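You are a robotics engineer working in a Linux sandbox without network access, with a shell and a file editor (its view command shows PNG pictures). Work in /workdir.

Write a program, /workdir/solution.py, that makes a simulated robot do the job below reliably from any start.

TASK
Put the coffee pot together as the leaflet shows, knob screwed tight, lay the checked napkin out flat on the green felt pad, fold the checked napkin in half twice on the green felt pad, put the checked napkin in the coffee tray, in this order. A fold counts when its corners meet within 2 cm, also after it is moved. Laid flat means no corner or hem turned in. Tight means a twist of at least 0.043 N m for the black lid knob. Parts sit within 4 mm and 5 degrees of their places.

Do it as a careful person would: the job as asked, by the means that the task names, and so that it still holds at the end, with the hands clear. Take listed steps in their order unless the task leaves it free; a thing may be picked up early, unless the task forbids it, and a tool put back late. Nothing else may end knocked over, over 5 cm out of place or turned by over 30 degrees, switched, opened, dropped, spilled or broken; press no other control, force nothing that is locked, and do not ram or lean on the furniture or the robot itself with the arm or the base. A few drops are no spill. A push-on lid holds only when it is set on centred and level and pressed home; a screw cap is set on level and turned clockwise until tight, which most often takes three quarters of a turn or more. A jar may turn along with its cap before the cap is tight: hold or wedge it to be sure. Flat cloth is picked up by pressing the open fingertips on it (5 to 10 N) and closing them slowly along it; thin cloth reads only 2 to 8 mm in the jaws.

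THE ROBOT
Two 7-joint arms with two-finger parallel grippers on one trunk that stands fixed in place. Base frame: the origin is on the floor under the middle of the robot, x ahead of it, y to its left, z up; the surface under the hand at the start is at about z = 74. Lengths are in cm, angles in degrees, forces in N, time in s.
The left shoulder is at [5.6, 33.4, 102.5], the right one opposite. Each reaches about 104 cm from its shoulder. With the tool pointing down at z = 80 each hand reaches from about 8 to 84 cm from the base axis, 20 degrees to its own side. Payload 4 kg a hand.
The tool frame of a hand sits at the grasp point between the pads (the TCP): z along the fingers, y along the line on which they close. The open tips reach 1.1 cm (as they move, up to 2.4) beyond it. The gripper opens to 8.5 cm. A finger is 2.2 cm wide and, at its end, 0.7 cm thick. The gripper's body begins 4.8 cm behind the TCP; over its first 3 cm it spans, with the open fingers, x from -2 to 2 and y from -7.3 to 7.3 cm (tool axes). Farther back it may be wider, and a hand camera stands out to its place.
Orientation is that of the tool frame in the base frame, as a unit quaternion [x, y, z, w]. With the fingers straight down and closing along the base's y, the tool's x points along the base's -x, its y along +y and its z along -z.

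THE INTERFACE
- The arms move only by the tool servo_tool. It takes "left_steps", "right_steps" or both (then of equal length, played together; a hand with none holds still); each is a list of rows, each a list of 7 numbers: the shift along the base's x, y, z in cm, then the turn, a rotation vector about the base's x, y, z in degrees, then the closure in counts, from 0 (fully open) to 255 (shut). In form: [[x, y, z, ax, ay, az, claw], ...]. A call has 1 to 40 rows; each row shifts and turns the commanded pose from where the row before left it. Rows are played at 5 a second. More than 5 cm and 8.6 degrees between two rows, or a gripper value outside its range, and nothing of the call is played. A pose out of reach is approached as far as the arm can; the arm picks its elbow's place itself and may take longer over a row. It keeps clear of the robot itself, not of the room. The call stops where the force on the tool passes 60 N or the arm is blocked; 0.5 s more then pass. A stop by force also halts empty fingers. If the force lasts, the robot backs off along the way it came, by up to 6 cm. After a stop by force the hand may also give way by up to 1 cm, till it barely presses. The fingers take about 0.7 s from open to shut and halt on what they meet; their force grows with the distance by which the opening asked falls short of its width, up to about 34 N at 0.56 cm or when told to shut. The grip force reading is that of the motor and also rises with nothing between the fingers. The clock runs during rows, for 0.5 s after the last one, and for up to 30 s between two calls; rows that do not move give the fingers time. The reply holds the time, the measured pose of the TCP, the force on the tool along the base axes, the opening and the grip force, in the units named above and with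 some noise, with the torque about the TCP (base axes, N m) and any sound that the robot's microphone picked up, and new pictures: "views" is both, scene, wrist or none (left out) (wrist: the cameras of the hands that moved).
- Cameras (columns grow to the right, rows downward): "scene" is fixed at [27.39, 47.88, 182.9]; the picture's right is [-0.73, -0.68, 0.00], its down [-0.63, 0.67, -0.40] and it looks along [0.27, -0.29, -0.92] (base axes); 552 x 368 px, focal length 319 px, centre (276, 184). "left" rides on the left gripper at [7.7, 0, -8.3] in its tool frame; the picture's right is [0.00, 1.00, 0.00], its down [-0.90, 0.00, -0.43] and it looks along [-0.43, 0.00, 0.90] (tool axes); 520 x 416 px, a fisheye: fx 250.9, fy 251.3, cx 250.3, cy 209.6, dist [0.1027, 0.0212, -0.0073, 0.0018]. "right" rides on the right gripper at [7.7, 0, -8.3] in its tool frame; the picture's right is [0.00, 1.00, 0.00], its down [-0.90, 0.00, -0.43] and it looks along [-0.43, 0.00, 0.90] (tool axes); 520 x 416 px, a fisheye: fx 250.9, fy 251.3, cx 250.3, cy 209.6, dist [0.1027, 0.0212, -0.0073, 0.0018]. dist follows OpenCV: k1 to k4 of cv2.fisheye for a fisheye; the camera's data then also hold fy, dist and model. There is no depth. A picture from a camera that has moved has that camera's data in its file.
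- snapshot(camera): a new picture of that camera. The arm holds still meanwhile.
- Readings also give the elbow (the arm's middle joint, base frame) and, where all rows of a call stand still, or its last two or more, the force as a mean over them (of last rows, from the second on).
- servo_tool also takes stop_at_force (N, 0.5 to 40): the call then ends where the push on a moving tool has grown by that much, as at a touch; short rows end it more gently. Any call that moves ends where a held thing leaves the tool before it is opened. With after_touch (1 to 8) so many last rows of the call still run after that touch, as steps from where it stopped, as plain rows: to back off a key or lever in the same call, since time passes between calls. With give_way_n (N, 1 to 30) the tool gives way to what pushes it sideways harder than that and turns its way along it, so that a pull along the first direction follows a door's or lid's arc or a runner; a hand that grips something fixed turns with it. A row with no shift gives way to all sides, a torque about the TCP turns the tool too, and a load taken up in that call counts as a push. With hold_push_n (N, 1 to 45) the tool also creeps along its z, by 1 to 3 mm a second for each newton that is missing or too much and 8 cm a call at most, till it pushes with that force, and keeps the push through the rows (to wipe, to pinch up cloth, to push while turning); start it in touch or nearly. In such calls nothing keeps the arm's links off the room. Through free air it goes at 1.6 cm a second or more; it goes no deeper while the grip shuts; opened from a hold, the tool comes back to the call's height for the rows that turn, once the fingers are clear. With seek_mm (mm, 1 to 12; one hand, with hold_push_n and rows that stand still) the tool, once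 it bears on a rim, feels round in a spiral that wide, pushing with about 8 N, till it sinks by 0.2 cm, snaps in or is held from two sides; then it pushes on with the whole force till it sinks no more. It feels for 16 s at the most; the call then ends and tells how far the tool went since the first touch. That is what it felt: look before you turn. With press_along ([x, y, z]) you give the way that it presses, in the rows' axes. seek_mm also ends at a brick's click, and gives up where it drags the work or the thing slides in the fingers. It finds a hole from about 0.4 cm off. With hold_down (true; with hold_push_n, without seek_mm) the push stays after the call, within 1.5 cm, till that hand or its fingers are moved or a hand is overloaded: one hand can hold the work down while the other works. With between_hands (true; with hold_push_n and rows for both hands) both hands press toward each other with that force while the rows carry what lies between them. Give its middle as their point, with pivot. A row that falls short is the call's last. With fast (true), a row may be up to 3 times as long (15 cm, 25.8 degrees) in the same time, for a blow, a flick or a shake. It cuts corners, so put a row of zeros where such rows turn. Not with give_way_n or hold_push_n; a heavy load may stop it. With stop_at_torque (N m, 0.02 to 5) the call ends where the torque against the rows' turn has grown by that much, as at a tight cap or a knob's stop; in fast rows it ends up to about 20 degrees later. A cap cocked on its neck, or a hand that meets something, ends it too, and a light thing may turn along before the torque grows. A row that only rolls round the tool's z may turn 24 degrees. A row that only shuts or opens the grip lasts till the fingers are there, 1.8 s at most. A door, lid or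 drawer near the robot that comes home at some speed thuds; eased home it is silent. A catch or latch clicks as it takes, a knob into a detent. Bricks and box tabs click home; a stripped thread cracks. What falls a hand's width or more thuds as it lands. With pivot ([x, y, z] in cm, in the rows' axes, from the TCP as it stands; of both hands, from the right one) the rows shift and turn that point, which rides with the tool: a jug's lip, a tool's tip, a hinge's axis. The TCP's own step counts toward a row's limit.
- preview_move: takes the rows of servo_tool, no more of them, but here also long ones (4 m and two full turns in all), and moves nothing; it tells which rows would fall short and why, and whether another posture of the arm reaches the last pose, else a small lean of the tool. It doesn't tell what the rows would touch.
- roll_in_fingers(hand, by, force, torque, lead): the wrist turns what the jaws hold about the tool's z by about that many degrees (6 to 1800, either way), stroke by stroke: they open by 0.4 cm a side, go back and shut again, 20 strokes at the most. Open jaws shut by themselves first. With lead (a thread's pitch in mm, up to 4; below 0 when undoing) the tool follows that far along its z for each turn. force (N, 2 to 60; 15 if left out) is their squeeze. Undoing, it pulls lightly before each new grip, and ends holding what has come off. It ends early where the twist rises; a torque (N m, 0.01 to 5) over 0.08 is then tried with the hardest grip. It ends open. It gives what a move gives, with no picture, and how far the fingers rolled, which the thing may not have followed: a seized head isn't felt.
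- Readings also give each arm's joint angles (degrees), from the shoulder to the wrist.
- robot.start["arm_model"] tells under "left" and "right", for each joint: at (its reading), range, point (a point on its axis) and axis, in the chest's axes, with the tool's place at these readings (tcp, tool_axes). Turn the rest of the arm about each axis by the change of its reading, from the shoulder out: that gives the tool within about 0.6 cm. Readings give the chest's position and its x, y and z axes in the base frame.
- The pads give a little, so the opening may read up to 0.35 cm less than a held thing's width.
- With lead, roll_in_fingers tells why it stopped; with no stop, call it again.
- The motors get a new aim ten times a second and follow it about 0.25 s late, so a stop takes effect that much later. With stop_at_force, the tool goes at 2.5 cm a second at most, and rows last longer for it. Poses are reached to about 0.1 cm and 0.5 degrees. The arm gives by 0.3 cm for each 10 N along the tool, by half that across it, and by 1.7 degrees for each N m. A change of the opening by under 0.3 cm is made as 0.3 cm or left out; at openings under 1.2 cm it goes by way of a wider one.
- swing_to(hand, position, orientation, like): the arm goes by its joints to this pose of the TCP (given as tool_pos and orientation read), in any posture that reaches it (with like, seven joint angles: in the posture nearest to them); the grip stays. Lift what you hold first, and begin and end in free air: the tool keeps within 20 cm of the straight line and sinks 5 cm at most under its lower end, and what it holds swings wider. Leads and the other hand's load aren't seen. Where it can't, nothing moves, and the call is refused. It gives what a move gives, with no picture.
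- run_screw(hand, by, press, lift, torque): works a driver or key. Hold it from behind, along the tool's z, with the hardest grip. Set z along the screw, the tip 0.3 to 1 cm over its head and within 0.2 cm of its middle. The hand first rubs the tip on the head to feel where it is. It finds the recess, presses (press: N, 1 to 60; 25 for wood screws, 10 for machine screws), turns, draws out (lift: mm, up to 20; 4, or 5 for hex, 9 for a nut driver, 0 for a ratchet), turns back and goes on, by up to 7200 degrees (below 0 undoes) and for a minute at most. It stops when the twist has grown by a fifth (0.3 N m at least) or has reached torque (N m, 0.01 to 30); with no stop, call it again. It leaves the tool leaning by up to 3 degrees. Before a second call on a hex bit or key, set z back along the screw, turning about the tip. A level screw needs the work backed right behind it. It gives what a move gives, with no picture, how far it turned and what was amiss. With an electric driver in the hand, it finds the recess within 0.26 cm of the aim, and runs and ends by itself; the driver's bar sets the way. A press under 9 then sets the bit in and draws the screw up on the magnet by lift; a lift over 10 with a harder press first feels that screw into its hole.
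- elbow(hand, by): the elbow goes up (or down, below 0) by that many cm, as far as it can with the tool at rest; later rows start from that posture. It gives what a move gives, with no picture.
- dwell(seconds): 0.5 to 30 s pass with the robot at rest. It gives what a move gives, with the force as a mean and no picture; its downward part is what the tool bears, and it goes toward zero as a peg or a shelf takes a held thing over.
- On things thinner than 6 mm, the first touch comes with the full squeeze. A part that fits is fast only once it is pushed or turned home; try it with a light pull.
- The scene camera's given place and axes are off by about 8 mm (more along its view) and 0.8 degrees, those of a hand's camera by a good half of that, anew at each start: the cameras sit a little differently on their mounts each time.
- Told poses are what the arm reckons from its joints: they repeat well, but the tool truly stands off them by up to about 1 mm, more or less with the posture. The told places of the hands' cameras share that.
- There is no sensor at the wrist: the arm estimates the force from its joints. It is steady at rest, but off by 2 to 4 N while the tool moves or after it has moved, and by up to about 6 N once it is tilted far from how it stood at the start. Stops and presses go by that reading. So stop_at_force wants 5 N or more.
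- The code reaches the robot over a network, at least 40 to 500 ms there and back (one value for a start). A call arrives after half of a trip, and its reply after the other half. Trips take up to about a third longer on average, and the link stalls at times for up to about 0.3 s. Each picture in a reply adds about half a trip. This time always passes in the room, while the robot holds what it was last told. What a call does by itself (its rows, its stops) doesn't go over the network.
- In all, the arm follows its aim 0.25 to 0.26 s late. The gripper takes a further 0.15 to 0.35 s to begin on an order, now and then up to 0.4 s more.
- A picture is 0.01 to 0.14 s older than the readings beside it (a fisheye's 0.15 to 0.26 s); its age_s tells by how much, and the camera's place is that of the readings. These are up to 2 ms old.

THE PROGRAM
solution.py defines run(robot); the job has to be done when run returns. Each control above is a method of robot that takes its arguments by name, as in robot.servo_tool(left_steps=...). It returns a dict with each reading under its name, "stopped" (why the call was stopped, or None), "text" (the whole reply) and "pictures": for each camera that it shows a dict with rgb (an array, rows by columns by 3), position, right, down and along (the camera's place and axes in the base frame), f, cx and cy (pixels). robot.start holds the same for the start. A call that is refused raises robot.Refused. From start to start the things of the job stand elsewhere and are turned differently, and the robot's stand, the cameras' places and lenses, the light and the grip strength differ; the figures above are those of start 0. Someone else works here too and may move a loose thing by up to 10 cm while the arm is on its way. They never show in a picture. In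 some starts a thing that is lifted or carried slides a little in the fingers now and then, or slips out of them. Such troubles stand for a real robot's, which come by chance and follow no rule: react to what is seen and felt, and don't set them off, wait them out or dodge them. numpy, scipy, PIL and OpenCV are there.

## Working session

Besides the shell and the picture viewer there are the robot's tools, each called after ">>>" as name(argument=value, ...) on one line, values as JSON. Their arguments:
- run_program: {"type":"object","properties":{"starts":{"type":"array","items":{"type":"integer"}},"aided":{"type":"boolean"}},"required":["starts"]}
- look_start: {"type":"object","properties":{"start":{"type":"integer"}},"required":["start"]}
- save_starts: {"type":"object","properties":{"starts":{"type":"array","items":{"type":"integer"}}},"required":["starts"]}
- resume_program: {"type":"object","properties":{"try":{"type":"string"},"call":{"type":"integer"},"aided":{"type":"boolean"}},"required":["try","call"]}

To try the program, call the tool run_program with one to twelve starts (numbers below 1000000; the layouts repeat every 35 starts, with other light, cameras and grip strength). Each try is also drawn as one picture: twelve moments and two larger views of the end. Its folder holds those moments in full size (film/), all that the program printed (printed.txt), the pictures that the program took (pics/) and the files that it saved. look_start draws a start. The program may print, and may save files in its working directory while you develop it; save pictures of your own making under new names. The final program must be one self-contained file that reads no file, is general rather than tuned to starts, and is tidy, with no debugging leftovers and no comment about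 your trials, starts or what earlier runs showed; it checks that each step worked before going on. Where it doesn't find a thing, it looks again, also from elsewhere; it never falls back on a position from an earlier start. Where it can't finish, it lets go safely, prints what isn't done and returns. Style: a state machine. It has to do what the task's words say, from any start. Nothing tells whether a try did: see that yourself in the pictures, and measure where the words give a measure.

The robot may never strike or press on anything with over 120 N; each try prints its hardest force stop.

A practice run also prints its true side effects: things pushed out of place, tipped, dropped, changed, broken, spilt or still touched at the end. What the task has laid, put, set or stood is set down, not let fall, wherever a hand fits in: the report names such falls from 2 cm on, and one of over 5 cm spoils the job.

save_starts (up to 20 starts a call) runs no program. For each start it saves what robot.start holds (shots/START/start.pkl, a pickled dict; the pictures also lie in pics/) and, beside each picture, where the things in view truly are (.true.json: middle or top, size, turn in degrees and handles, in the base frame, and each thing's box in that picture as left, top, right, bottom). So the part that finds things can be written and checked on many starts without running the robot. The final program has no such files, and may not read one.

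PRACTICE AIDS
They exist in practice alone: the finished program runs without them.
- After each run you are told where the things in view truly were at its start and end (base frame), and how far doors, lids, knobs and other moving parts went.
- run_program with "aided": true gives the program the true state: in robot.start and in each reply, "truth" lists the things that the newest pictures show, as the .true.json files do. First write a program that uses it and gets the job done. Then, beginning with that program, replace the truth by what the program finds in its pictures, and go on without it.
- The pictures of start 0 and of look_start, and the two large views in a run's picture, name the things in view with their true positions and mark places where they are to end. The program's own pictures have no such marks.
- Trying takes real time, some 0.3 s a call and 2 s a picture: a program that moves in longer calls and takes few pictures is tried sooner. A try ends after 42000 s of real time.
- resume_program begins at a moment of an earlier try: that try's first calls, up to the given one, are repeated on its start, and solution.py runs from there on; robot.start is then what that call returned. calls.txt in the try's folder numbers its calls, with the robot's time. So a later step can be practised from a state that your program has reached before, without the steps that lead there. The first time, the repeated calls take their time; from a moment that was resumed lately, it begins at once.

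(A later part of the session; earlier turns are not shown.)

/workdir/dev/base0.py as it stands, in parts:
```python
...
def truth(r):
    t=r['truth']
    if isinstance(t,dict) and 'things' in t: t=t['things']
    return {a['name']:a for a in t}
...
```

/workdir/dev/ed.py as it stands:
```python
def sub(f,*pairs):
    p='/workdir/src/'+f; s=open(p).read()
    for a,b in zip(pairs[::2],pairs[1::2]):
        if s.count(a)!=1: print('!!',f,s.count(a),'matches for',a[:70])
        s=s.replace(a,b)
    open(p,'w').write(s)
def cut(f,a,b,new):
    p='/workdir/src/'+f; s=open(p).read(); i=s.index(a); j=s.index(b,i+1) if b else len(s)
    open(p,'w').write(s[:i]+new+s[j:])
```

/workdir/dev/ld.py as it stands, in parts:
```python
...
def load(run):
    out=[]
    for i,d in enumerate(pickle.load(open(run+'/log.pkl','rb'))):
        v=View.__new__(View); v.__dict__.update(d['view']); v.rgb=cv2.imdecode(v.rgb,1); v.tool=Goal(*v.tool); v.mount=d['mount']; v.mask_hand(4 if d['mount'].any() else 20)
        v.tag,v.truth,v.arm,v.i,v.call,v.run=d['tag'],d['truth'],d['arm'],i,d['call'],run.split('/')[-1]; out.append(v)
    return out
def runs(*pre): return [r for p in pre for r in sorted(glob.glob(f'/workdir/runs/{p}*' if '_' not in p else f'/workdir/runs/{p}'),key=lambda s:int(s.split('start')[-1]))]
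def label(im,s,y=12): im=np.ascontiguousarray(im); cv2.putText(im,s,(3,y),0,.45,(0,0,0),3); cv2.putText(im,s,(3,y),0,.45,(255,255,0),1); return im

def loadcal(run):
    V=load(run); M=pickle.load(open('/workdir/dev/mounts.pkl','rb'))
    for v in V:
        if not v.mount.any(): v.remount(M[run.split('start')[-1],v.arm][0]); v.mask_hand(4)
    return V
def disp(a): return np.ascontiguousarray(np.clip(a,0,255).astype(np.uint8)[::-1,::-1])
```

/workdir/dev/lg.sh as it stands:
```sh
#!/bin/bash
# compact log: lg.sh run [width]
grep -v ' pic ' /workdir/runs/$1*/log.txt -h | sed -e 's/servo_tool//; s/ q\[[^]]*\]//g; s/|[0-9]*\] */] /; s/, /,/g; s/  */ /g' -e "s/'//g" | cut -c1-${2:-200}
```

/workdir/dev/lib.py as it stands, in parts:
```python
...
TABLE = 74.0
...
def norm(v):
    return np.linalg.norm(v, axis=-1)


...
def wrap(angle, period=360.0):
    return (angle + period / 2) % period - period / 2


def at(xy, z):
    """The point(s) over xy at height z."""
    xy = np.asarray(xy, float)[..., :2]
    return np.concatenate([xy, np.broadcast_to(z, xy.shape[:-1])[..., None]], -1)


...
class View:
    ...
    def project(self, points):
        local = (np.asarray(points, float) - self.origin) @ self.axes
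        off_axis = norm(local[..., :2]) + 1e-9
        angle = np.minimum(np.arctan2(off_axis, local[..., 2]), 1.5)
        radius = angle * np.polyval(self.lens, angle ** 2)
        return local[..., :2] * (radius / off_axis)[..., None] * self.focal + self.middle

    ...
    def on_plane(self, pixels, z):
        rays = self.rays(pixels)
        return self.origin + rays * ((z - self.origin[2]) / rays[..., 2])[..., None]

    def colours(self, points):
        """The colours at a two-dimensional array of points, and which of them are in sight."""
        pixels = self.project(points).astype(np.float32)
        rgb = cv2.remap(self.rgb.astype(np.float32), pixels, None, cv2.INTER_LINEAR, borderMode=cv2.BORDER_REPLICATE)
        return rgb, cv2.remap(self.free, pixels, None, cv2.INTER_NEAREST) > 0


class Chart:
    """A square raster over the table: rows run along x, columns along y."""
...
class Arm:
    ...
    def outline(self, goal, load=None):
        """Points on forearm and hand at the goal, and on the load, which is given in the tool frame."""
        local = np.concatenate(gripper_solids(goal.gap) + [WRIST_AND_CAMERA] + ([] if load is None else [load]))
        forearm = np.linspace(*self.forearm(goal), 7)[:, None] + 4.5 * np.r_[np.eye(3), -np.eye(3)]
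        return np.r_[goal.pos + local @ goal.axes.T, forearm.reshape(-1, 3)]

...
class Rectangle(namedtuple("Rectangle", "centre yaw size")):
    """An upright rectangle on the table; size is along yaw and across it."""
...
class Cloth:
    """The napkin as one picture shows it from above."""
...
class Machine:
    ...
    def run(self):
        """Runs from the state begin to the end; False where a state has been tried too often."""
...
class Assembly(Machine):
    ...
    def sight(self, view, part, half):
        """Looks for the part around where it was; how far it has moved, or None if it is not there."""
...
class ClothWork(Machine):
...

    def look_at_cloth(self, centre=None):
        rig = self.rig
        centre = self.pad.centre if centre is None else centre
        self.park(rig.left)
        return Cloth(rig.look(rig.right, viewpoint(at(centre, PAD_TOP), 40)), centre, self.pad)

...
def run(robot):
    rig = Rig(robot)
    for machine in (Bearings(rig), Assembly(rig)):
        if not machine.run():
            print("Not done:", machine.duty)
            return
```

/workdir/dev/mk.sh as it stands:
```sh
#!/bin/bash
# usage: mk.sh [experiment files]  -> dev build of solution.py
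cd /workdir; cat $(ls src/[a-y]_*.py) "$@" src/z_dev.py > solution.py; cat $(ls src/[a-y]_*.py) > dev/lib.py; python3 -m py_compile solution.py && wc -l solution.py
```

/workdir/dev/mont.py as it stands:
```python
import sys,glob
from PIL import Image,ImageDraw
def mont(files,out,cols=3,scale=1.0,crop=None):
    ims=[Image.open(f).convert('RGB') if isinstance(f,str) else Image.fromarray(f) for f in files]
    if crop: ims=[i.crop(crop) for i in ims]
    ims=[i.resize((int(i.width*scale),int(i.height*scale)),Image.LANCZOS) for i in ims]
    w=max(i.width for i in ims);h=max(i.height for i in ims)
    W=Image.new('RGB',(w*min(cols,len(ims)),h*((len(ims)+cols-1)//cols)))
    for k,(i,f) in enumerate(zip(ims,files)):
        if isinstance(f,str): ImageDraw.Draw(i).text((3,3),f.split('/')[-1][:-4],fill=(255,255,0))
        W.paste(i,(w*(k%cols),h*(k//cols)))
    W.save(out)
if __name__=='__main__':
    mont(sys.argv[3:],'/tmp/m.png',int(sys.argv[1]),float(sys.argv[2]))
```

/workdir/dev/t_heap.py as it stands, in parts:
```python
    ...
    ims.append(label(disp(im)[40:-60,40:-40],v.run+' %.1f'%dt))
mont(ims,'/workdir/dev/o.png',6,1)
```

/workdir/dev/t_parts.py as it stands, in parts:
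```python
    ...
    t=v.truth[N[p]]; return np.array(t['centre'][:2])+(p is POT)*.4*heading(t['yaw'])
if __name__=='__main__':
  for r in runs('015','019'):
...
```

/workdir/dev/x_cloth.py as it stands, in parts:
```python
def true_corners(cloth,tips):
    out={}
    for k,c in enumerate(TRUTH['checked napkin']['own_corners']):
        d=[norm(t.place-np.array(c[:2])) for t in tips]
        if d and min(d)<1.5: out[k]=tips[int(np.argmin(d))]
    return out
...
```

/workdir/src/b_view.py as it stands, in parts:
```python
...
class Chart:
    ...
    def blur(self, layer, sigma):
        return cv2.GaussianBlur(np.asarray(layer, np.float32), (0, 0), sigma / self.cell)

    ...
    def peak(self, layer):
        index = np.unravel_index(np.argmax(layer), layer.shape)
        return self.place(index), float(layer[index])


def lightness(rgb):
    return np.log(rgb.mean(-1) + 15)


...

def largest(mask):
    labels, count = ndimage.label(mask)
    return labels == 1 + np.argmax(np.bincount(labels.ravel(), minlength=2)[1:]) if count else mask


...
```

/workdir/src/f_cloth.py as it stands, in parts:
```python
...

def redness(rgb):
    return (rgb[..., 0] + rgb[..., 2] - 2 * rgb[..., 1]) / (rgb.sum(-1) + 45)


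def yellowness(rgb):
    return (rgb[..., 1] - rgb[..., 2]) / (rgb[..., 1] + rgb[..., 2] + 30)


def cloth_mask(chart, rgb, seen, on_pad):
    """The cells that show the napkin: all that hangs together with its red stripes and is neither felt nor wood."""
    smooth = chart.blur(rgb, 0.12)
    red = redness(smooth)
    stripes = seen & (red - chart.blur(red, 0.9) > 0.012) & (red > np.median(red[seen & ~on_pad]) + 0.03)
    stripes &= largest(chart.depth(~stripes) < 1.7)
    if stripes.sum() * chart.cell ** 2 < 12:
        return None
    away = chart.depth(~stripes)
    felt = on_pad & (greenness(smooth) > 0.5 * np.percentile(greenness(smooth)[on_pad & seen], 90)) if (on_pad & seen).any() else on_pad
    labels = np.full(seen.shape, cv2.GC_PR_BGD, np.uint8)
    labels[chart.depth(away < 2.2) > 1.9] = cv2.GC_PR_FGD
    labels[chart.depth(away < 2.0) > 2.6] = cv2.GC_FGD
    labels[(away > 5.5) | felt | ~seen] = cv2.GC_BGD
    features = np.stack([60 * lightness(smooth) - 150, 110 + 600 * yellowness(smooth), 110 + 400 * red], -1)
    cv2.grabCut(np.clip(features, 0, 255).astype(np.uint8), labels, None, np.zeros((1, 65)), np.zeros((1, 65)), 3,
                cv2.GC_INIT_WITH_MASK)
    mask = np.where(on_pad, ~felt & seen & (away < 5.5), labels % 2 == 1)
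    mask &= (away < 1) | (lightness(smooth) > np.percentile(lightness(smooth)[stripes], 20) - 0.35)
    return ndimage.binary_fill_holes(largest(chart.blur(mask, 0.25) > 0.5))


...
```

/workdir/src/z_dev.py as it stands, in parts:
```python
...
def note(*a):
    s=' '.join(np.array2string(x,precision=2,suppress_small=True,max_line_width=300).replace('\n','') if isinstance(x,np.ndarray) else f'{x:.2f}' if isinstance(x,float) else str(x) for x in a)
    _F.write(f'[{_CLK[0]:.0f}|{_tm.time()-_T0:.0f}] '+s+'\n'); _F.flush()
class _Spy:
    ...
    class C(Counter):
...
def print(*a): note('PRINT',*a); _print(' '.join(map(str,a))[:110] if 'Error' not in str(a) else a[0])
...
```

>>> run_program(starts=[1,3,4,5,7,8,13,17], aided=true)

```text
start 1: the program ran to its end; ended at 279 s after 96 calls; force stops 0; side effects: none; picture: runs/023_start1/film.png
truly, at the start (base frame, cm): blue enamel pot middle [65.6, 41.9, 80.0], turned -3.0 degrees; filter chamber middle [72.8, 59.4, 78.0], turned 3.0 degrees; coffee tamper middle [58.7, 53.6, 76.7], turned -78.0 degrees; water sieve middle [44.7, 63.5, 74.9], turned 30.0 degrees; enamel lid middle [44.8, 42.1, 75.5], turned -172.0 degrees; black lid knob middle [55.6, 72.8, 75.1], turned -65.0 degrees; checked napkin middle [49.9, -21.1, 75.7], its own corners [[43.6, -12.6, 74.4], [40.6, -18.7, 75.1], [61.1, -23.3, 74.1], [53.5, -15.2, 74.1]], 23% lying open; green felt pad top [58.0, 15.3, 74.4], turned -90.0 degrees; coffee tray top [83.2, -15.6, 74.5], turned -86.0 degrees
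truly, at the end (base frame, cm): blue enamel pot middle [65.6, 41.9, 80.0], turned -3.0 degrees; filter chamber middle [72.8, 59.4, 78.0], turned 3.0 degrees; coffee tamper middle [58.7, 53.6, 76.7], turned -78.0 degrees; water sieve middle [44.7, 63.5, 74.9], turned 30.0 degrees; enamel lid middle [44.8, 42.1, 75.5], turned -172.0 degrees; black lid knob middle [55.6, 72.8, 75.1], turned -65.0 degrees; checked napkin middle [59.4, 13.4, 74.7], its own corners [[45.3, -2.9, 74.5], [73.7, -1.0, 74.5], [73.2, 28.6, 75.3], [44.0, 27.2, 74.5]], 93% lying open; green felt pad top [58.0, 15.3, 74.4], turned -90.0 degrees; coffee tray top [83.2, -15.6, 74.5], turned -86.0 degrees; leaflet middle [87.7, 28.8, 87.3], turned -90.0 degrees
lay_by_two: the move fell short

start 3: the program ran to its end; ended at 292 s after 99 calls; force stops 0; side effects: none; picture: runs/023_start3/film.png
truly, at the start (base frame, cm): blue enamel pot middle [65.5, 25.6, 80.0], turned 5.0 degrees; filter chamber middle [74.2, 49.6, 78.0], turned -169.0 degrees; coffee tamper middle [51.0, 38.2, 76.7], turned -113.0 degrees; water sieve middle [55.7, 50.9, 74.9], turned -74.0 degrees; enamel lid middle [47.4, 23.9, 75.5], turned 102.0 degrees; black lid knob middle [43.2, 39.4, 75.1], turned 148.0 degrees; checked napkin middle [47.8, -29.4, 75.9], its own corners [[45.2, -19.9, 74.1], [38.5, -26.3, 74.2], [52.6, -30.5, 77.5], [50.9, -24.6, 74.7]], 19% lying open; green felt pad top [58.0, 0.3, 74.4], turned -90.0 degrees; coffee tray top [77.7, -37.0, 74.5], turned -113.0 degrees; coffee tray middle [77.7, -37.0, 75.5], turned -113.0 degrees
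truly, at the end (base frame, cm): blue enamel pot middle [65.5, 25.6, 80.0], turned 5.0 degrees; filter chamber middle [74.2, 49.6, 78.0], turned -169.0 degrees; coffee tamper middle [51.0, 38.2, 76.7], turned -113.0 degrees; water sieve middle [55.7, 50.9, 74.9], turned -74.0 degrees; enamel lid middle [47.4, 23.9, 75.5], turned 102.0 degrees; black lid knob middle [43.2, 39.4, 75.1], turned 148.0 degrees; checked napkin middle [66.7, -8.3, 74.9], its own corners [[78.9, 2.5, 75.2], [72.1, -22.3, 75.4], [50.3, -18.6, 75.5], [60.7, 8.2, 75.5]], 65% lying open; green felt pad top [58.0, 0.3, 74.4], turned -90.0 degrees; coffee tray top [78.3, -34.0, 74.5], turned -116.0 degrees
lay_by_two: the move fell short
lay_by_two: stopped in row 2 (right hand): the held thing left the tool; the commanded pose is now the measure
lay_by_two: the fingers have missed the cloth

start 4: the program ran to its end; ended at 274 s after 99 calls; force stops 0; side effects: none; picture: runs/023_start4/film.png
truly, at the start (base frame, cm): blue enamel pot middle [62.9, 25.7, 80.0], turned 3.0 degrees; filter chamber middle [74.4, 39.5, 78.0], turned -179.0 degrees; coffee tamper middle [64.3, 53.5, 76.7], turned -34.0 degrees; water sieve middle [44.0, 41.1, 74.9], turned 82.0 degrees; enamel lid middle [44.2, 28.9, 75.5], turned -4.0 degrees; black lid knob middle [60.3, 38.9, 75.1], turned -51.0 degrees; checked napkin middle [48.8, -38.3, 75.7], its own corners [[39.8, -28.1, 77.2], [38.9, -34.6, 75.0], [57.0, -41.7, 74.1], [51.0, -33.8, 74.7]], 25% lying open; green felt pad top [58.0, 0.3, 74.4], turned -90.0 degrees; coffee tray top [80.2, -31.1, 74.5], turned -54.0 degrees
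truly, at the end (base frame, cm): blue enamel pot middle [62.9, 25.7, 80.0], turned 3.0 degrees; filter chamber middle [74.4, 39.5, 78.0], turned -179.0 degrees; coffee tamper middle [64.3, 53.5, 76.7], turned -34.0 degrees; water sieve middle [44.0, 41.1, 74.9], turned 82.0 degrees; enamel lid middle [44.2, 28.9, 75.5], turned -4.0 degrees; black lid knob middle [60.3, 38.9, 75.1], turned -51.0 degrees; checked napkin middle [59.8, -5.9, 74.6], its own corners [[68.9, 11.5, 75.5], [44.9, 6.8, 74.5], [47.7, -23.4, 74.1], [62.4, -18.0, 74.6]], 79% lying open; green felt pad top [58.0, 0.3, 74.4], turned -90.0 degrees; coffee tray top [80.2, -31.1, 74.5], turned -54.0 degrees
lay_by_two: the fingers have missed the cloth
lay_by_two: the fingers have missed the cloth
lay_by_two: the fingers have missed the cloth
lay_by_two: the fingers have missed the cloth

start 5: the program ran to its end; ended at 334 s after 107 calls; force stops 0; side effects: none; picture: runs/023_start5/film.png
truly, at the start (base frame, cm): blue enamel pot middle [67.5, 29.8, 80.0], turned 24.0 degrees; filter chamber middle [75.0, 46.5, 78.0], turned 94.0 degrees; coffee tamper middle [61.5, 45.4, 76.7], turned 124.0 degrees; water sieve middle [51.8, 60.1, 74.9], turned -166.0 degrees; enamel lid middle [47.2, 35.0, 75.5], turned -18.0 degrees; black lid knob middle [51.9, 47.5, 75.1], turned -37.0 degrees; checked napkin middle [56.9, -21.4, 75.5], its own corners [[49.5, -11.1, 74.5], [47.5, -18.6, 75.4], [66.1, -27.6, 74.1], [58.1, -14.6, 75.8]], 24% lying open; green felt pad top [63.0, 5.3, 74.4], turned -90.0 degrees; coffee tray top [89.7, -28.6, 74.5], turned -68.0 degrees
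truly, at the end (base frame, cm): blue enamel pot middle [67.5, 29.8, 80.0], turned 24.0 degrees; filter chamber middle [75.0, 46.5, 78.0], turned 94.0 degrees; coffee tamper middle [61.5, 45.4, 76.7], turned 124.0 degrees; water sieve middle [51.8, 60.1, 74.9], turned -166.0 degrees; enamel lid middle [47.2, 35.0, 75.5], turned -18.0 degrees; black lid knob middle [51.9, 47.5, 75.1], turned -37.0 degrees; checked napkin middle [64.0, 1.4, 74.6], its own corners [[78.7, 18.6, 74.6], [48.6, 14.4, 74.5], [49.8, -15.1, 74.1], [78.9, -10.6, 75.6]], 97% lying open; green felt pad top [63.0, 5.3, 74.4], turned -90.0 degrees; coffee tray top [89.7, -28.6, 74.5], turned -68.0 degrees; leaflet middle [96.4, 16.8, 87.3], turned -74.0 degrees; coffee tray middle [89.7, -28.6, 75.5], turned -68.0 degrees

start 7: the program ran to its end; ended at 267 s after 94 calls; force stops 0; side effects: none; picture: runs/023_start7/film.png
truly, at the start (base frame, cm): blue enamel pot middle [68.4, 40.0, 80.0], turned -3.0 degrees; filter chamber middle [67.9, 52.7, 78.0], turned -81.0 degrees; coffee tamper middle [50.1, 54.6, 76.7], turned 36.0 degrees; water sieve middle [50.0, 67.5, 74.9], turned 104.0 degrees; enamel lid middle [46.3, 39.4, 75.5], turned -94.0 degrees; black lid knob middle [62.7, 63.2, 75.1], turned 28.0 degrees; checked napkin middle [48.9, -18.4, 76.1], its own corners [[41.9, -8.6, 74.1], [40.3, -19.7, 74.1], [50.7, -18.5, 80.0], [50.6, -11.0, 74.1]], 20% lying open; green felt pad top [58.0, 15.3, 74.4], turned -90.0 degrees; coffee tray top [75.4, -18.1, 74.5], turned -87.0 degrees
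truly, at the end (base frame, cm): blue enamel pot middle [68.4, 40.0, 80.0], turned -3.0 degrees; filter chamber middle [67.9, 52.7, 78.0], turned -81.0 degrees; coffee tamper middle [50.1, 54.6, 76.7], turned 36.0 degrees; water sieve middle [50.0, 67.5, 74.9], turned 104.0 degrees; enamel lid middle [46.3, 39.4, 75.5], turned -94.0 degrees; black lid knob middle [62.7, 63.2, 75.1], turned 28.0 degrees; checked napkin middle [56.0, 12.2, 74.6], its own corners [[42.5, 27.7, 75.8], [42.2, 0.4, 74.5], [70.0, -4.3, 74.5], [71.1, 23.6, 74.5]], 93% lying open; green felt pad top [58.0, 15.3, 74.4], turned -90.0 degrees; coffee tray top [75.4, -18.1, 74.5], turned -87.0 degrees; coffee tray middle [75.4, -18.1, 75.5], turned -87.0 degrees
lay_by_two: the move fell short

start 8: the program ran to its end; ended at 286 s after 101 calls; force stops 0; side effects: none; picture: runs/023_start8/film.png
truly, at the start (base frame, cm): blue enamel pot middle [70.8, 23.2, 80.0], turned 0.0 degrees; filter chamber middle [67.5, 35.0, 78.0], turned -90.0 degrees; coffee tamper middle [74.7, 47.2, 76.7], turned 142.0 degrees; water sieve middle [50.7, 42.6, 74.9], turned 95.0 degrees; enamel lid middle [52.0, 21.6, 75.5], turned -84.0 degrees; black lid knob middle [51.5, 30.7, 75.1], turned 150.0 degrees; checked napkin middle [51.8, -40.8, 75.6], its own corners [[45.0, -32.5, 74.1], [41.5, -40.5, 75.0], [62.3, -44.3, 74.2], [52.2, -35.5, 74.8]], 23% lying open; green felt pad top [58.0, -4.7, 74.4], turned -90.0 degrees; coffee tray top [87.5, -28.6, 74.5], turned -118.0 degrees
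truly, at the end (base frame, cm): blue enamel pot middle [70.8, 23.2, 80.0], turned 0.0 degrees; filter chamber middle [67.5, 35.0, 78.0], turned -90.0 degrees; coffee tamper middle [74.7, 47.2, 76.7], turned 142.0 degrees; water sieve middle [50.7, 42.6, 74.9], turned 95.0 degrees; enamel lid middle [52.0, 21.6, 75.5], turned -84.0 degrees; black lid knob middle [51.5, 30.7, 75.1], turned 150.0 degrees; checked napkin middle [58.8, -6.2, 74.5], its own corners [[73.9, 8.7, 75.1], [45.9, 8.2, 74.5], [43.0, -21.4, 74.5], [73.8, -21.6, 74.5]], 98% lying open; green felt pad top [58.0, -4.7, 74.4], turned -90.0 degrees; coffee tray top [87.6, -28.6, 74.5], turned -118.0 degrees; coffee tray middle [87.6, -28.6, 75.5], turned -118.0 degrees; leaflet middle [95.0, 14.0, 87.3], turned -91.0 degrees
lay_by_two: the move fell short

start 13: the program ran to its end; ended at 277 s after 92 calls; force stops 0; side effects: none; picture: runs/023_start13/film.png
truly, at the start (base frame, cm): blue enamel pot middle [63.7, 44.4, 80.0], turned -17.0 degrees; filter chamber middle [73.7, 63.9, 78.0], turned 22.0 degrees; coffee tamper middle [54.6, 68.2, 76.7], turned -154.0 degrees; water sieve middle [44.7, 54.9, 74.9], turned -95.0 degrees; enamel lid middle [43.6, 42.0, 75.5], turned 95.0 degrees; black lid knob middle [55.3, 58.0, 75.1], turned 154.0 degrees; checked napkin middle [51.6, -18.9, 75.7], its own corners [[46.5, -10.7, 74.1], [41.6, -17.0, 75.5], [56.3, -21.3, 74.1], [54.8, -14.6, 74.1]], 24% lying open; green felt pad top [58.0, 15.3, 74.4], turned -90.0 degrees; coffee tray top [74.3, -21.2, 74.5], turned -93.0 degrees
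truly, at the end (base frame, cm): blue enamel pot middle [63.7, 44.4, 80.0], turned -17.0 degrees; filter chamber middle [73.7, 63.9, 78.0], turned 22.0 degrees; coffee tamper middle [54.6, 68.2, 76.7], turned -154.0 degrees; water sieve middle [44.7, 54.9, 74.9], turned -95.0 degrees; enamel lid middle [43.6, 42.0, 75.5], turned 95.0 degrees; black lid knob middle [55.3, 58.0, 75.1], turned 154.0 degrees; checked napkin middle [51.8, -19.1, 75.5], its own corners [[46.5, -10.7, 74.1], [41.6, -17.0, 75.5], [57.3, -22.0, 74.1], [55.1, -14.9, 74.1]], 24% lying open; green felt pad top [58.0, 15.3, 74.4], turned -90.0 degrees; coffee tray top [72.1, -22.0, 74.5], turned -99.0 degrees; leaflet middle [97.0, 27.0, 87.3], turned -83.0 degrees
lay_by_one: stopped in row 2 (right hand): the held thing left the tool; the commanded pose is now the measure
lay_by_one: the fingers have missed the cloth
lay_by_one: the fingers have missed the cloth
lay_by_one: stopped in row 2 (right hand): the held thing left the tool; the commanded pose is now the measure
lay_by_one: stopped in row 2 (right hand): the held thing left the tool; the commanded pose is now the measure

start 17: the program ran to its end; ended at 318 s after 102 calls; force stops 0; side effects: none; picture: runs/023_start17/film.png
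truly, at the start (base frame, cm): blue enamel pot middle [65.5, 29.9, 80.1], turned -178.0 degrees; filter chamber middle [50.5, 47.7, 78.0], turned 176.0 degrees; coffee tamper middle [72.4, 46.0, 76.7], turned -47.0 degrees; water sieve middle [70.3, 60.0, 74.9], turned 90.0 degrees; enamel lid middle [44.5, 30.9, 75.5], turned 14.0 degrees; black lid knob middle [61.5, 39.9, 75.1], turned -170.0 degrees; checked napkin middle [50.1, -22.1, 75.9], its own corners [[45.6, -11.6, 74.5], [42.9, -19.5, 75.1], [47.4, -23.9, 78.1], [55.0, -15.7, 74.1]], 21% lying open; green felt pad top [58.0, 5.3, 74.4], turned -90.0 degrees; coffee tray top [74.8, -31.8, 74.5], turned -84.0 degrees
truly, at the end (base frame, cm): blue enamel pot middle [65.5, 29.9, 80.1], turned -178.0 degrees; filter chamber middle [50.5, 47.7, 78.0], turned 176.0 degrees; coffee tamper middle [72.4, 46.0, 76.7], turned -47.0 degrees; water sieve middle [70.3, 60.0, 74.9], turned 90.0 degrees; enamel lid middle [44.5, 30.9, 75.5], turned 14.0 degrees; black lid knob middle [61.5, 39.9, 75.1], turned -170.0 degrees; checked napkin middle [57.9, 3.1, 74.6], its own corners [[72.4, -13.2, 74.5], [72.7, 16.7, 75.3], [43.3, 18.4, 75.6], [43.2, -10.4, 77.1]], 97% lying open; green felt pad top [58.0, 5.3, 74.4], turned -90.0 degrees; coffee tray top [74.8, -31.8, 74.5], turned -84.0 degrees; coffee tray middle [74.8, -31.8, 75.5], turned -84.0 degrees
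lay_by_two: the fingers have missed the cloth
lay_by_two: the move fell short
recover: the move fell short
```

```bash
cd /workdir; cat > dev/t_seq.py <<'E'
from ld import *
def padof(v): return Rectangle(np.array(v.truth['green felt pad']['top'][:2]),0,np.array([39,38.5]))
def draw(v,half=27,cell=.21,centre=None,outline=True):
    t=v.truth['checked napkin']; ch=Chart(t['centre'] if centre is None else centre,half,cell)
    im=disp(v.colours(at(ch.xy,74.5))[0])
    def px(p): i,j=im.shape[0]-1-(np.asarray(p)[:2]-ch.corner)/ch.cell; return int(round(j)),int(round(i))
    if outline:
        try:
            c=Cloth(v,np.array(t['centre'][:2]),padof(v))
            for p in c.outline[::3]: cv2.circle(im,px(p),0,(255,255,0))
        except Trouble: pass
    for k,c in enumerate(t['own_corners']):
        p=px(v.on_plane(v.project(np.array(c)),74.5)); cv2.circle(im,p,3,(0,0,255),1); cv2.putText(im,str(k),(p[0]+4,p[1]+10),0,.4,(0,0,255),1)
    return label(im,f"{v.run[4:]} #{v.call} {t['lies_open']}"),px
if __name__=='__main__':
    rows=[[draw(v)[0] for v in load(r) if 'look_at_cloth' in v.tag][int(sys.argv[1]):int(sys.argv[2])] for r in runs(*sys.argv[3:])]
    n=max(map(len,rows)); mont([im for r in rows for im in r+[rows[0][0]*0]*(n-len(r))],'/workdir/dev/o.png',n,1)
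E
python3 dev/t_seq.py 0 6 023; for s in 1 3 4 5 7 8 17; do echo -n "$s: "; dev/lg.sh 023_start$s/ 200 | grep 'PAIR\|ONE\|STRETCH\|pinched\|PRINT' | sed -e 's/.*PAIR \([TF]\).*/|\1/; s/.*ONE.*/|1/; s/.*STRETCH \([0-9.]*\).*/w\1/; s/.*pinched//; s/.*PRINT.*: the/!/' | cut -c1-20| tr '\n' ' '; echo; done
```

```text
1: 
3: 
4: 
5: 
7: 
8: 
17: grep: /workdir/runs/023_start1/*/log.txt: No such file or directory
grep: /workdir/runs/023_start3/*/log.txt: No such file or directory
grep: /workdir/runs/023_start4/*/log.txt: No such file or directory
grep: /workdir/runs/023_start5/*/log.txt: No such file or directory
grep: /workdir/runs/023_start7/*/log.txt: No such file or directory
grep: /workdir/runs/023_start8/*/log.txt: No such file or directory
grep: /workdir/runs/023_start17/*/log.txt: No such file or directory
```

View /workdir/dev/o.png

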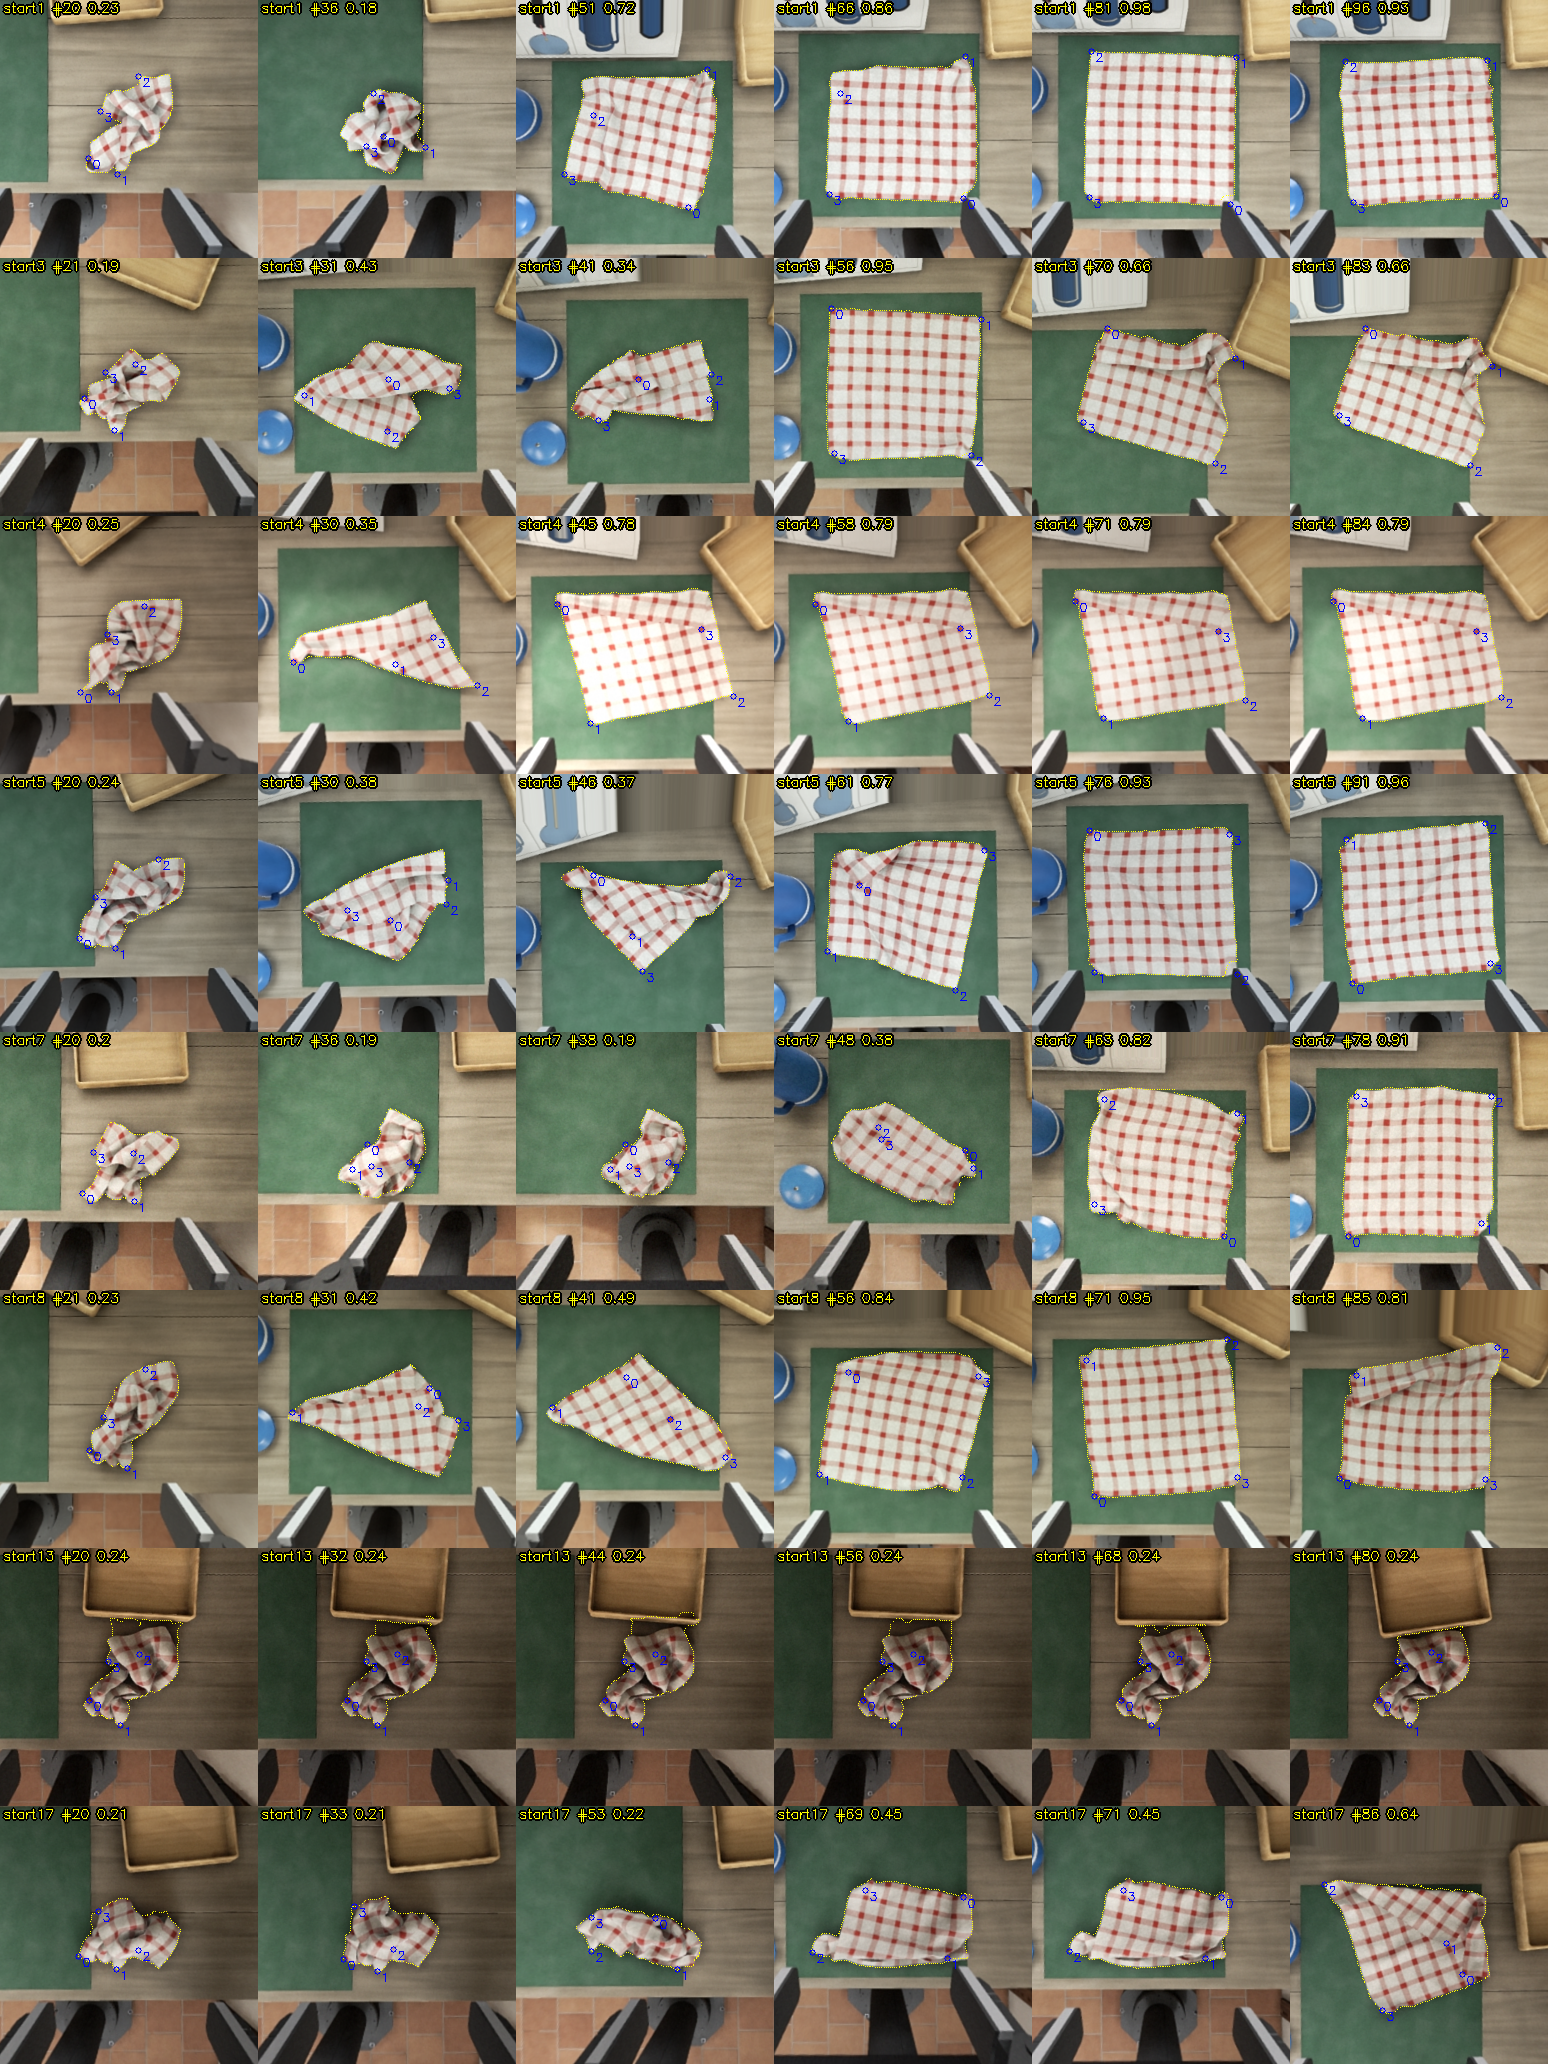

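```bash
cd /workdir; sed -i 's#runs/$1\*/log#runs/$1/log#' dev/lg.sh; cat > dev/cs.sh <<'E'
#!/bin/bash
for d in /workdir/runs/$1*; do r=$(basename $d); echo -n "${r#*start}: "; /workdir/dev/lg.sh $r 200 | grep 'PAIR\|ONE\|STRETCH\|pinched\|PRINT\|CLOTH' | sed -e 's/.*PAIR \([TF]\).*/\1/; s/.*ONE.*/1/; s/.*STRETCH \([0-9.]*\).*/w\1/; s/.*pinched //; s/.*PRINT.*: the/!/; s/.*CLOTH.* open \([0-9.]*\).*/|\1/' | cut -c1-16| tr '\n' ' '; echo; done
E
chmod +x dev/cs.sh; dev/cs.sh 023; for s in 1 3 7 8 17; do grep -v ' pic ' runs/023_start$s/log.txt | grep -B2 'PRINT lay.*fell short' | sed -e 's/servo_tool//; s/, /,/g; s/  */ /g; s/ T[-0-9.]* / /g' | cut -c1-330 | head -2; done;  grep -h STRETCH runs/023_start[158]/log.txt | head -8
```

```text
1: |0.23 T [0.23,0.21] ! move fell shor |0.18 T [0.21,0.21] w25.13 |0.72 T [0.17,0.17] w27.62 |0.86 T [0.17,0.8] w28.05 |0.98 T [0.17,0.13] w27.78 |0.93 
13: |0.24 1 ! held thing lef |0.24 1 [0.0] ! fingers have m |0.24 1 [0.0] ! fingers have m |0.24 1 ! held thing lef |0.24 1 ! held thing lef |0.24 1 [2.75] 
17: |0.21 T [0.0,0.25] ! fingers have m |0.21 T [0.2,0.2] ! move fell shor ! move fell shor |0.22 T [0.17,0.25] w26.70 |0.45 F [0.17,0.28] w33.11 |0.64 T [0.17,0.17] w28.02 
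3: |0.19 1 [0.24] |0.43 1 [0.2] |0.34 T [0.2,0.24] w25.32 |0.95 T [0.15,0.15] ! move fell shor |0.66 T ! held thing lef |0.66 T [0.0,0.0] ! fingers have m 
4: |0.25 1 [0.08] |0.35 F [0.15,0.2] w29.33 |0.78 T [0.15,0.0] ! fingers have m |0.79 T [0.15,0.0] ! fingers have m |0.79 T [0.2,0.0] ! fingers have m |0.79 T [0.15,0.0] ! fingers have m 
5: |0.24 1 [0.2] |0.38 F [0.2,1.04] w34.22 |0.37 F [0.2,0.16] w31.22 |0.77 T [0.2,0.16] w28.22 |0.93 F [0.2,0.16] w28.81 |0.96 F [0.16,0.2] w30.21 
7: |0.20 T [0.16,0.24] ! move fell shor |0.19 1 [0.24] |0.38 F [0.2,0.2] w24.69 |0.82 T [0.16,0.2] w25.57 |0.91 T [0.2,0.2] w26.39 
8: |0.23 1 [0.24] |0.42 1 [0.2] |0.49 F [0.2,0.2] w28.17 |0.84 F [0.16,0.2] w27.82 |0.95 F [0.2,0.12] ! move fell shor |0.81 F [0.16,0.16] w28.30 
[72|92] #26 |l [53.88,-17.12,94.12] F[3.9,-6.6,2.1] g0.23 q[47,60,8,28,-8,90,-56] |r [59.51,-24.63,94.35] F[-2.8,4.4,-0.4] g0.21 q[0,46,6,60,-23,89,-56] 
[77|123] #27 |l [46.68,13.25,108.14] F[2.5,-10.2,-1.8] g0.23 q[-15,41,-85,75,42,97,-36] |r [48.44,4.39,107.22] F[1.4,6.7,2.1] g0.21 q[46,36,16,52,-14,93,-131] 
[176|500] pinched [0.15,0.15]
[178|508] #62 |l [72.8,11.84,91.24] F[1.3,-2.8,-0.5] g0.15 q[16,74,-13,1,10,106,33] |r [70.86,-17.16,94.04] F[-1.2,3.5,-1.8] g0.15 q[9,60,-15,29,10,93,23] 
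[80|148] #26 |l [41.92,-9.96,94.1] F[1.4,-0.9,-0.2] g0.16 q[52,36,5,74,-5,66,-63] |r [42.26,-20.63,94.49] F[-1.6,1.1,0.5] g0.24 q[-3,30,1,98,-30,77,-36] 
[86|191] #27 |l [45.96,17.21,109.74] F[-0.6,-1.0,-3.0] g0.16 q[-21,40,-88,76,40,100,-82] |r [45.62,6.75,108.1] F[-1.6,2.5,4.2] g0.24 q[43,35,2,51,-5,93,-90] 
[224|697] pinched [0.2,0.12]
[226|706] #77 |l [72.53,7.67,89.5] F[-1.4,-0.1,2.3] g0.2 q[19,75,-4,2,1,103,8] |r [75.52,-21.3,90.68] F[1.2,1.8,-0.9] g0.12 q[1,58,-14,41,2,74,36] 
[125|331] #39 |l [45.56,-13.55,94.48] F[0.9,0.0,0.5] g0.2 q[63,44,16,62,1,71,-85] |r [55.86,-15.95,94.58] F[-2.0,-1.2,-0.8] g0.2 q[8,49,-4,55,-12,95,-46] 
[127|350] #40 |l [46.31,4.31,107.05] F[-1.1,20.4,-2.4] g0.2 q[34,23,-1,73,0,81,-4] |r [48.83,-4.4,106.4] F[0.1,-20.3,-0.3] g0.2 q[35,30,12,64,-14,89,-124] 
[133|398] STRETCH 25.13 [ 0.7 -3.2  1.1] [ 0.5  5.2 -1.2]
[179|533] STRETCH 27.62 [-0.1 -4.6  0.1] [ 1.1  4.8 -0.4]
[224|684] STRETCH 28.05 [ 0.4 -2.4  1.5] [0.1 4.4 0.4]
[262|811] STRETCH 27.78 [ 1.7 -5.1  2.6] [1.5 4.  1.1]
[116|362] STRETCH 34.22 [ 1.1 -5.2 -0.8] [-0.1  4.8 -1.2]
[169|539] STRETCH 31.22 [ 1.1 -4.7 -0.7] [-1.3  3.2 -0.9]
[216|696] STRETCH 28.22 [ 0.3 -2.4 -1.3] [0.4 2.3 0.9]
[264|840] STRETCH 28.81 [-0.5 -1.6 -1.9] [-0.4  3.   0. ]
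```

```bash
cd /workdir; cat > dev/t_pat.py <<'E'
from t_seq import *
ims=[]
for r,c in (('023_start1',81),('023_start3',56),('023_start8',71)):
    v=[v for v in load(runs(r)[0]) if v.call==c][0]
    ims.append(draw(v,18.5,.07,outline=False)[0]); C=np.array(v.truth['checked napkin']['own_corners']); print(C.tolist(),norm(C-np.roll(C,1,0)))
print({k:x for k,x in v.truth['checked napkin'].items() if k!='own_corners'})
mont(ims,'/workdir/dev/o.png',3,1)
E
python3 dev/t_pat.py
```

```text
[[41.9, -2.0, 74.5], [72.8, -3.1, 74.5], [73.8, 27.3, 74.7], [43.4, 27.8, 74.5]] [29.84 30.92 30.42 30.4 ]
[[74.2, 12.9, 74.5], [71.4, -17.9, 76.0], [43.8, -16.0, 75.7], [44.1, 11.8, 75.5]] [30.14 30.96 27.67 27.8 ]
[[44.8, 5.3, 75.5], [72.5, 6.9, 75.6], [76.9, -21.8, 75.6], [48.8, -23.6, 76.3]] [29.19 27.75 29.04 28.17]
{'name': 'checked napkin', 'centre': [60.7, -8.3, 74.5], 'corners': [[73.3, 8.2, 75.7], [44.8, 5.3, 75.5], [47.4, -23.3, 76.0], [76.9, -21.8, 75.6]], 'top_z': 76.3, 'lies_open': 0.95}
```

View /workdir/dev/o.png

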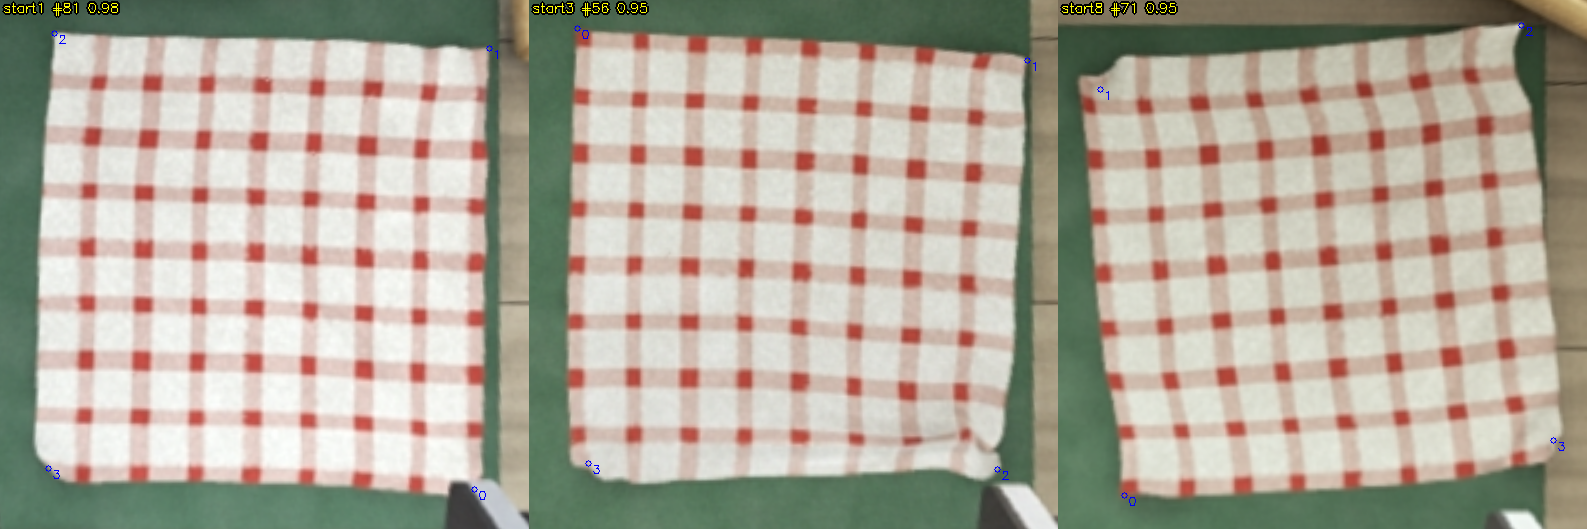

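```bash
cd /workdir; cat >> src/d_table.py <<'E'


TRAY_SIZE, TRAY_RIM, TRAY_FLOOR = np.array([22.5, 21.0]), TABLE + 3.0, TABLE + 0.5


def find_tray(view, centre, pad):
    """The tray, known by its light, narrow rim around wood yellower than the table; None if it is not in sight."""
    chart = Chart(centre, 36, 0.2)
    rgb, seen = view.colours(at(chart.xy, TRAY_RIM))
    seen &= pad.beyond(chart.xy) > 0
    light = lightness(rgb)
    ridge = seen * np.tanh((chart.blur(light, 0.15) - chart.blur(light, 0.7)) / 0.06)
    yellow = seen * np.tanh((yellowness(rgb) - np.median(yellowness(rgb)[seen])) / 0.05)
    best, best_value = None, 0.0
    for yaw in range(-90, 90, 2):
        beyond = Rectangle(np.zeros(2), yaw, TRAY_SIZE).beyond(Chart((0, 0), 16, chart.cell).xy)
        rim, floor = np.abs(beyond + 0.3) < 0.25, beyond < 0
        place, value = chart.peak(cv2.filter2D(ridge, -1, rim / rim.sum()) + cv2.filter2D(yellow, -1, floor / floor.sum()))
        if value > best_value:
            best, best_value = Rectangle(place, yaw, TRAY_SIZE), value
    note("tray", best, best_value)
    return best if best_value > 0.9 else None
E
python3 - <<'E'
import sys; sys.path.insert(0,'dev')
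from ed import *
cut('f_cloth.py','def redness','def cloth_mask','')
sub('b_view.py','def largest','''def redness(rgb):
    return (rgb[..., 0] + rgb[..., 2] - 2 * rgb[..., 1]) / (rgb.sum(-1) + 45)


def yellowness(rgb):
    return (rgb[..., 1] - rgb[..., 2]) / (rgb[..., 1] + rgb[..., 2] + 30)


def largest''')
E
dev/mk.sh; cat > dev/t_tray.py <<'E'
from t_seq import *
import time
ims=[]; val=[]; builtins.note=lambda *a: val.append(a[-1])
for r in runs('019'):
    v=[v for v in loadcal(r) if v.tag=='tray'][0]; pad=padof(v); t0=time.time()
    T=find_tray(v,pad.centre+[22,-32],pad); t=v.truth['coffee tray']; c=np.array(t.get('top',t.get('centre')))
    print(v.run,T and (T.centre-c[:2],wrap(T.yaw-t['yaw'],180)),round(val[-1],2),t['size'],c[:2]-pad.centre,round(time.time()-t0,1))
    ch=Chart(c,18,.2); ims.append(disp(v.colours(at(ch.xy,77))[0]))
mont(ims,'/workdir/dev/o.png',6,1)
E
python3 dev/t_tray.py
```

```text
1403 solution.py
019_start1 (array([-0.2,  0.1]), 0.0) 1.81 [22.5, 21.0, 3.0] [ 25.2 -30.9] 1.3
019_start3 (array([-0.3,  0.1]), 1.0) 1.8 [22.5, 21.0, 3.0] [ 19.7 -37.3] 1.2
019_start4 (array([0., 0.]), 0.0) 1.75 [22.5, 21.0, 3.0] [ 22.2 -31.4] 1.2
019_start5 (array([-0.1,  0.1]), 0.0) 1.84 [22.5, 21.0, 3.0] [ 26.7 -33.9] 1.2
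019_start7 (array([-0.2,  0. ]), 1.0) 1.63 [22.5, 21.0, 3.0] [ 17.4 -33.4] 1.3
019_start8 (array([-0.3,  0.1]), 0.0) 1.85 [22.5, 21.0, 3.0] [ 29.5 -23.9] 1.3
019_start11 (array([-0.3,  0. ]), 1.0) 1.8 [22.5, 21.0, 3.0] [ 30.7 -29.6] 1.2
019_start13 (array([-0.1,  0.1]), -1.0) 1.75 [22.5, 21.0, 3.0] [ 16.3 -36.5] 1.2
019_start15 (array([-0.6,  0.1]), -1.0) 1.68 [22.5, 21.0, 3.0] [ 31.  -24.9] 1.2
019_start16 (array([-0.3,  0.1]), -1.0) 1.77 [22.5, 21.0, 3.0] [ 26.9 -33.7] 1.2
019_start17 (array([-0.2,  0.1]), 0.0) 1.78 [22.5, 21.0, 3.0] [ 16.8 -37.1] 1.1
019_start19 (array([-0.3,  0.2]), 0.0) 1.83 [22.5, 21.0, 3.0] [ 25.3 -32. ] 1.2
```

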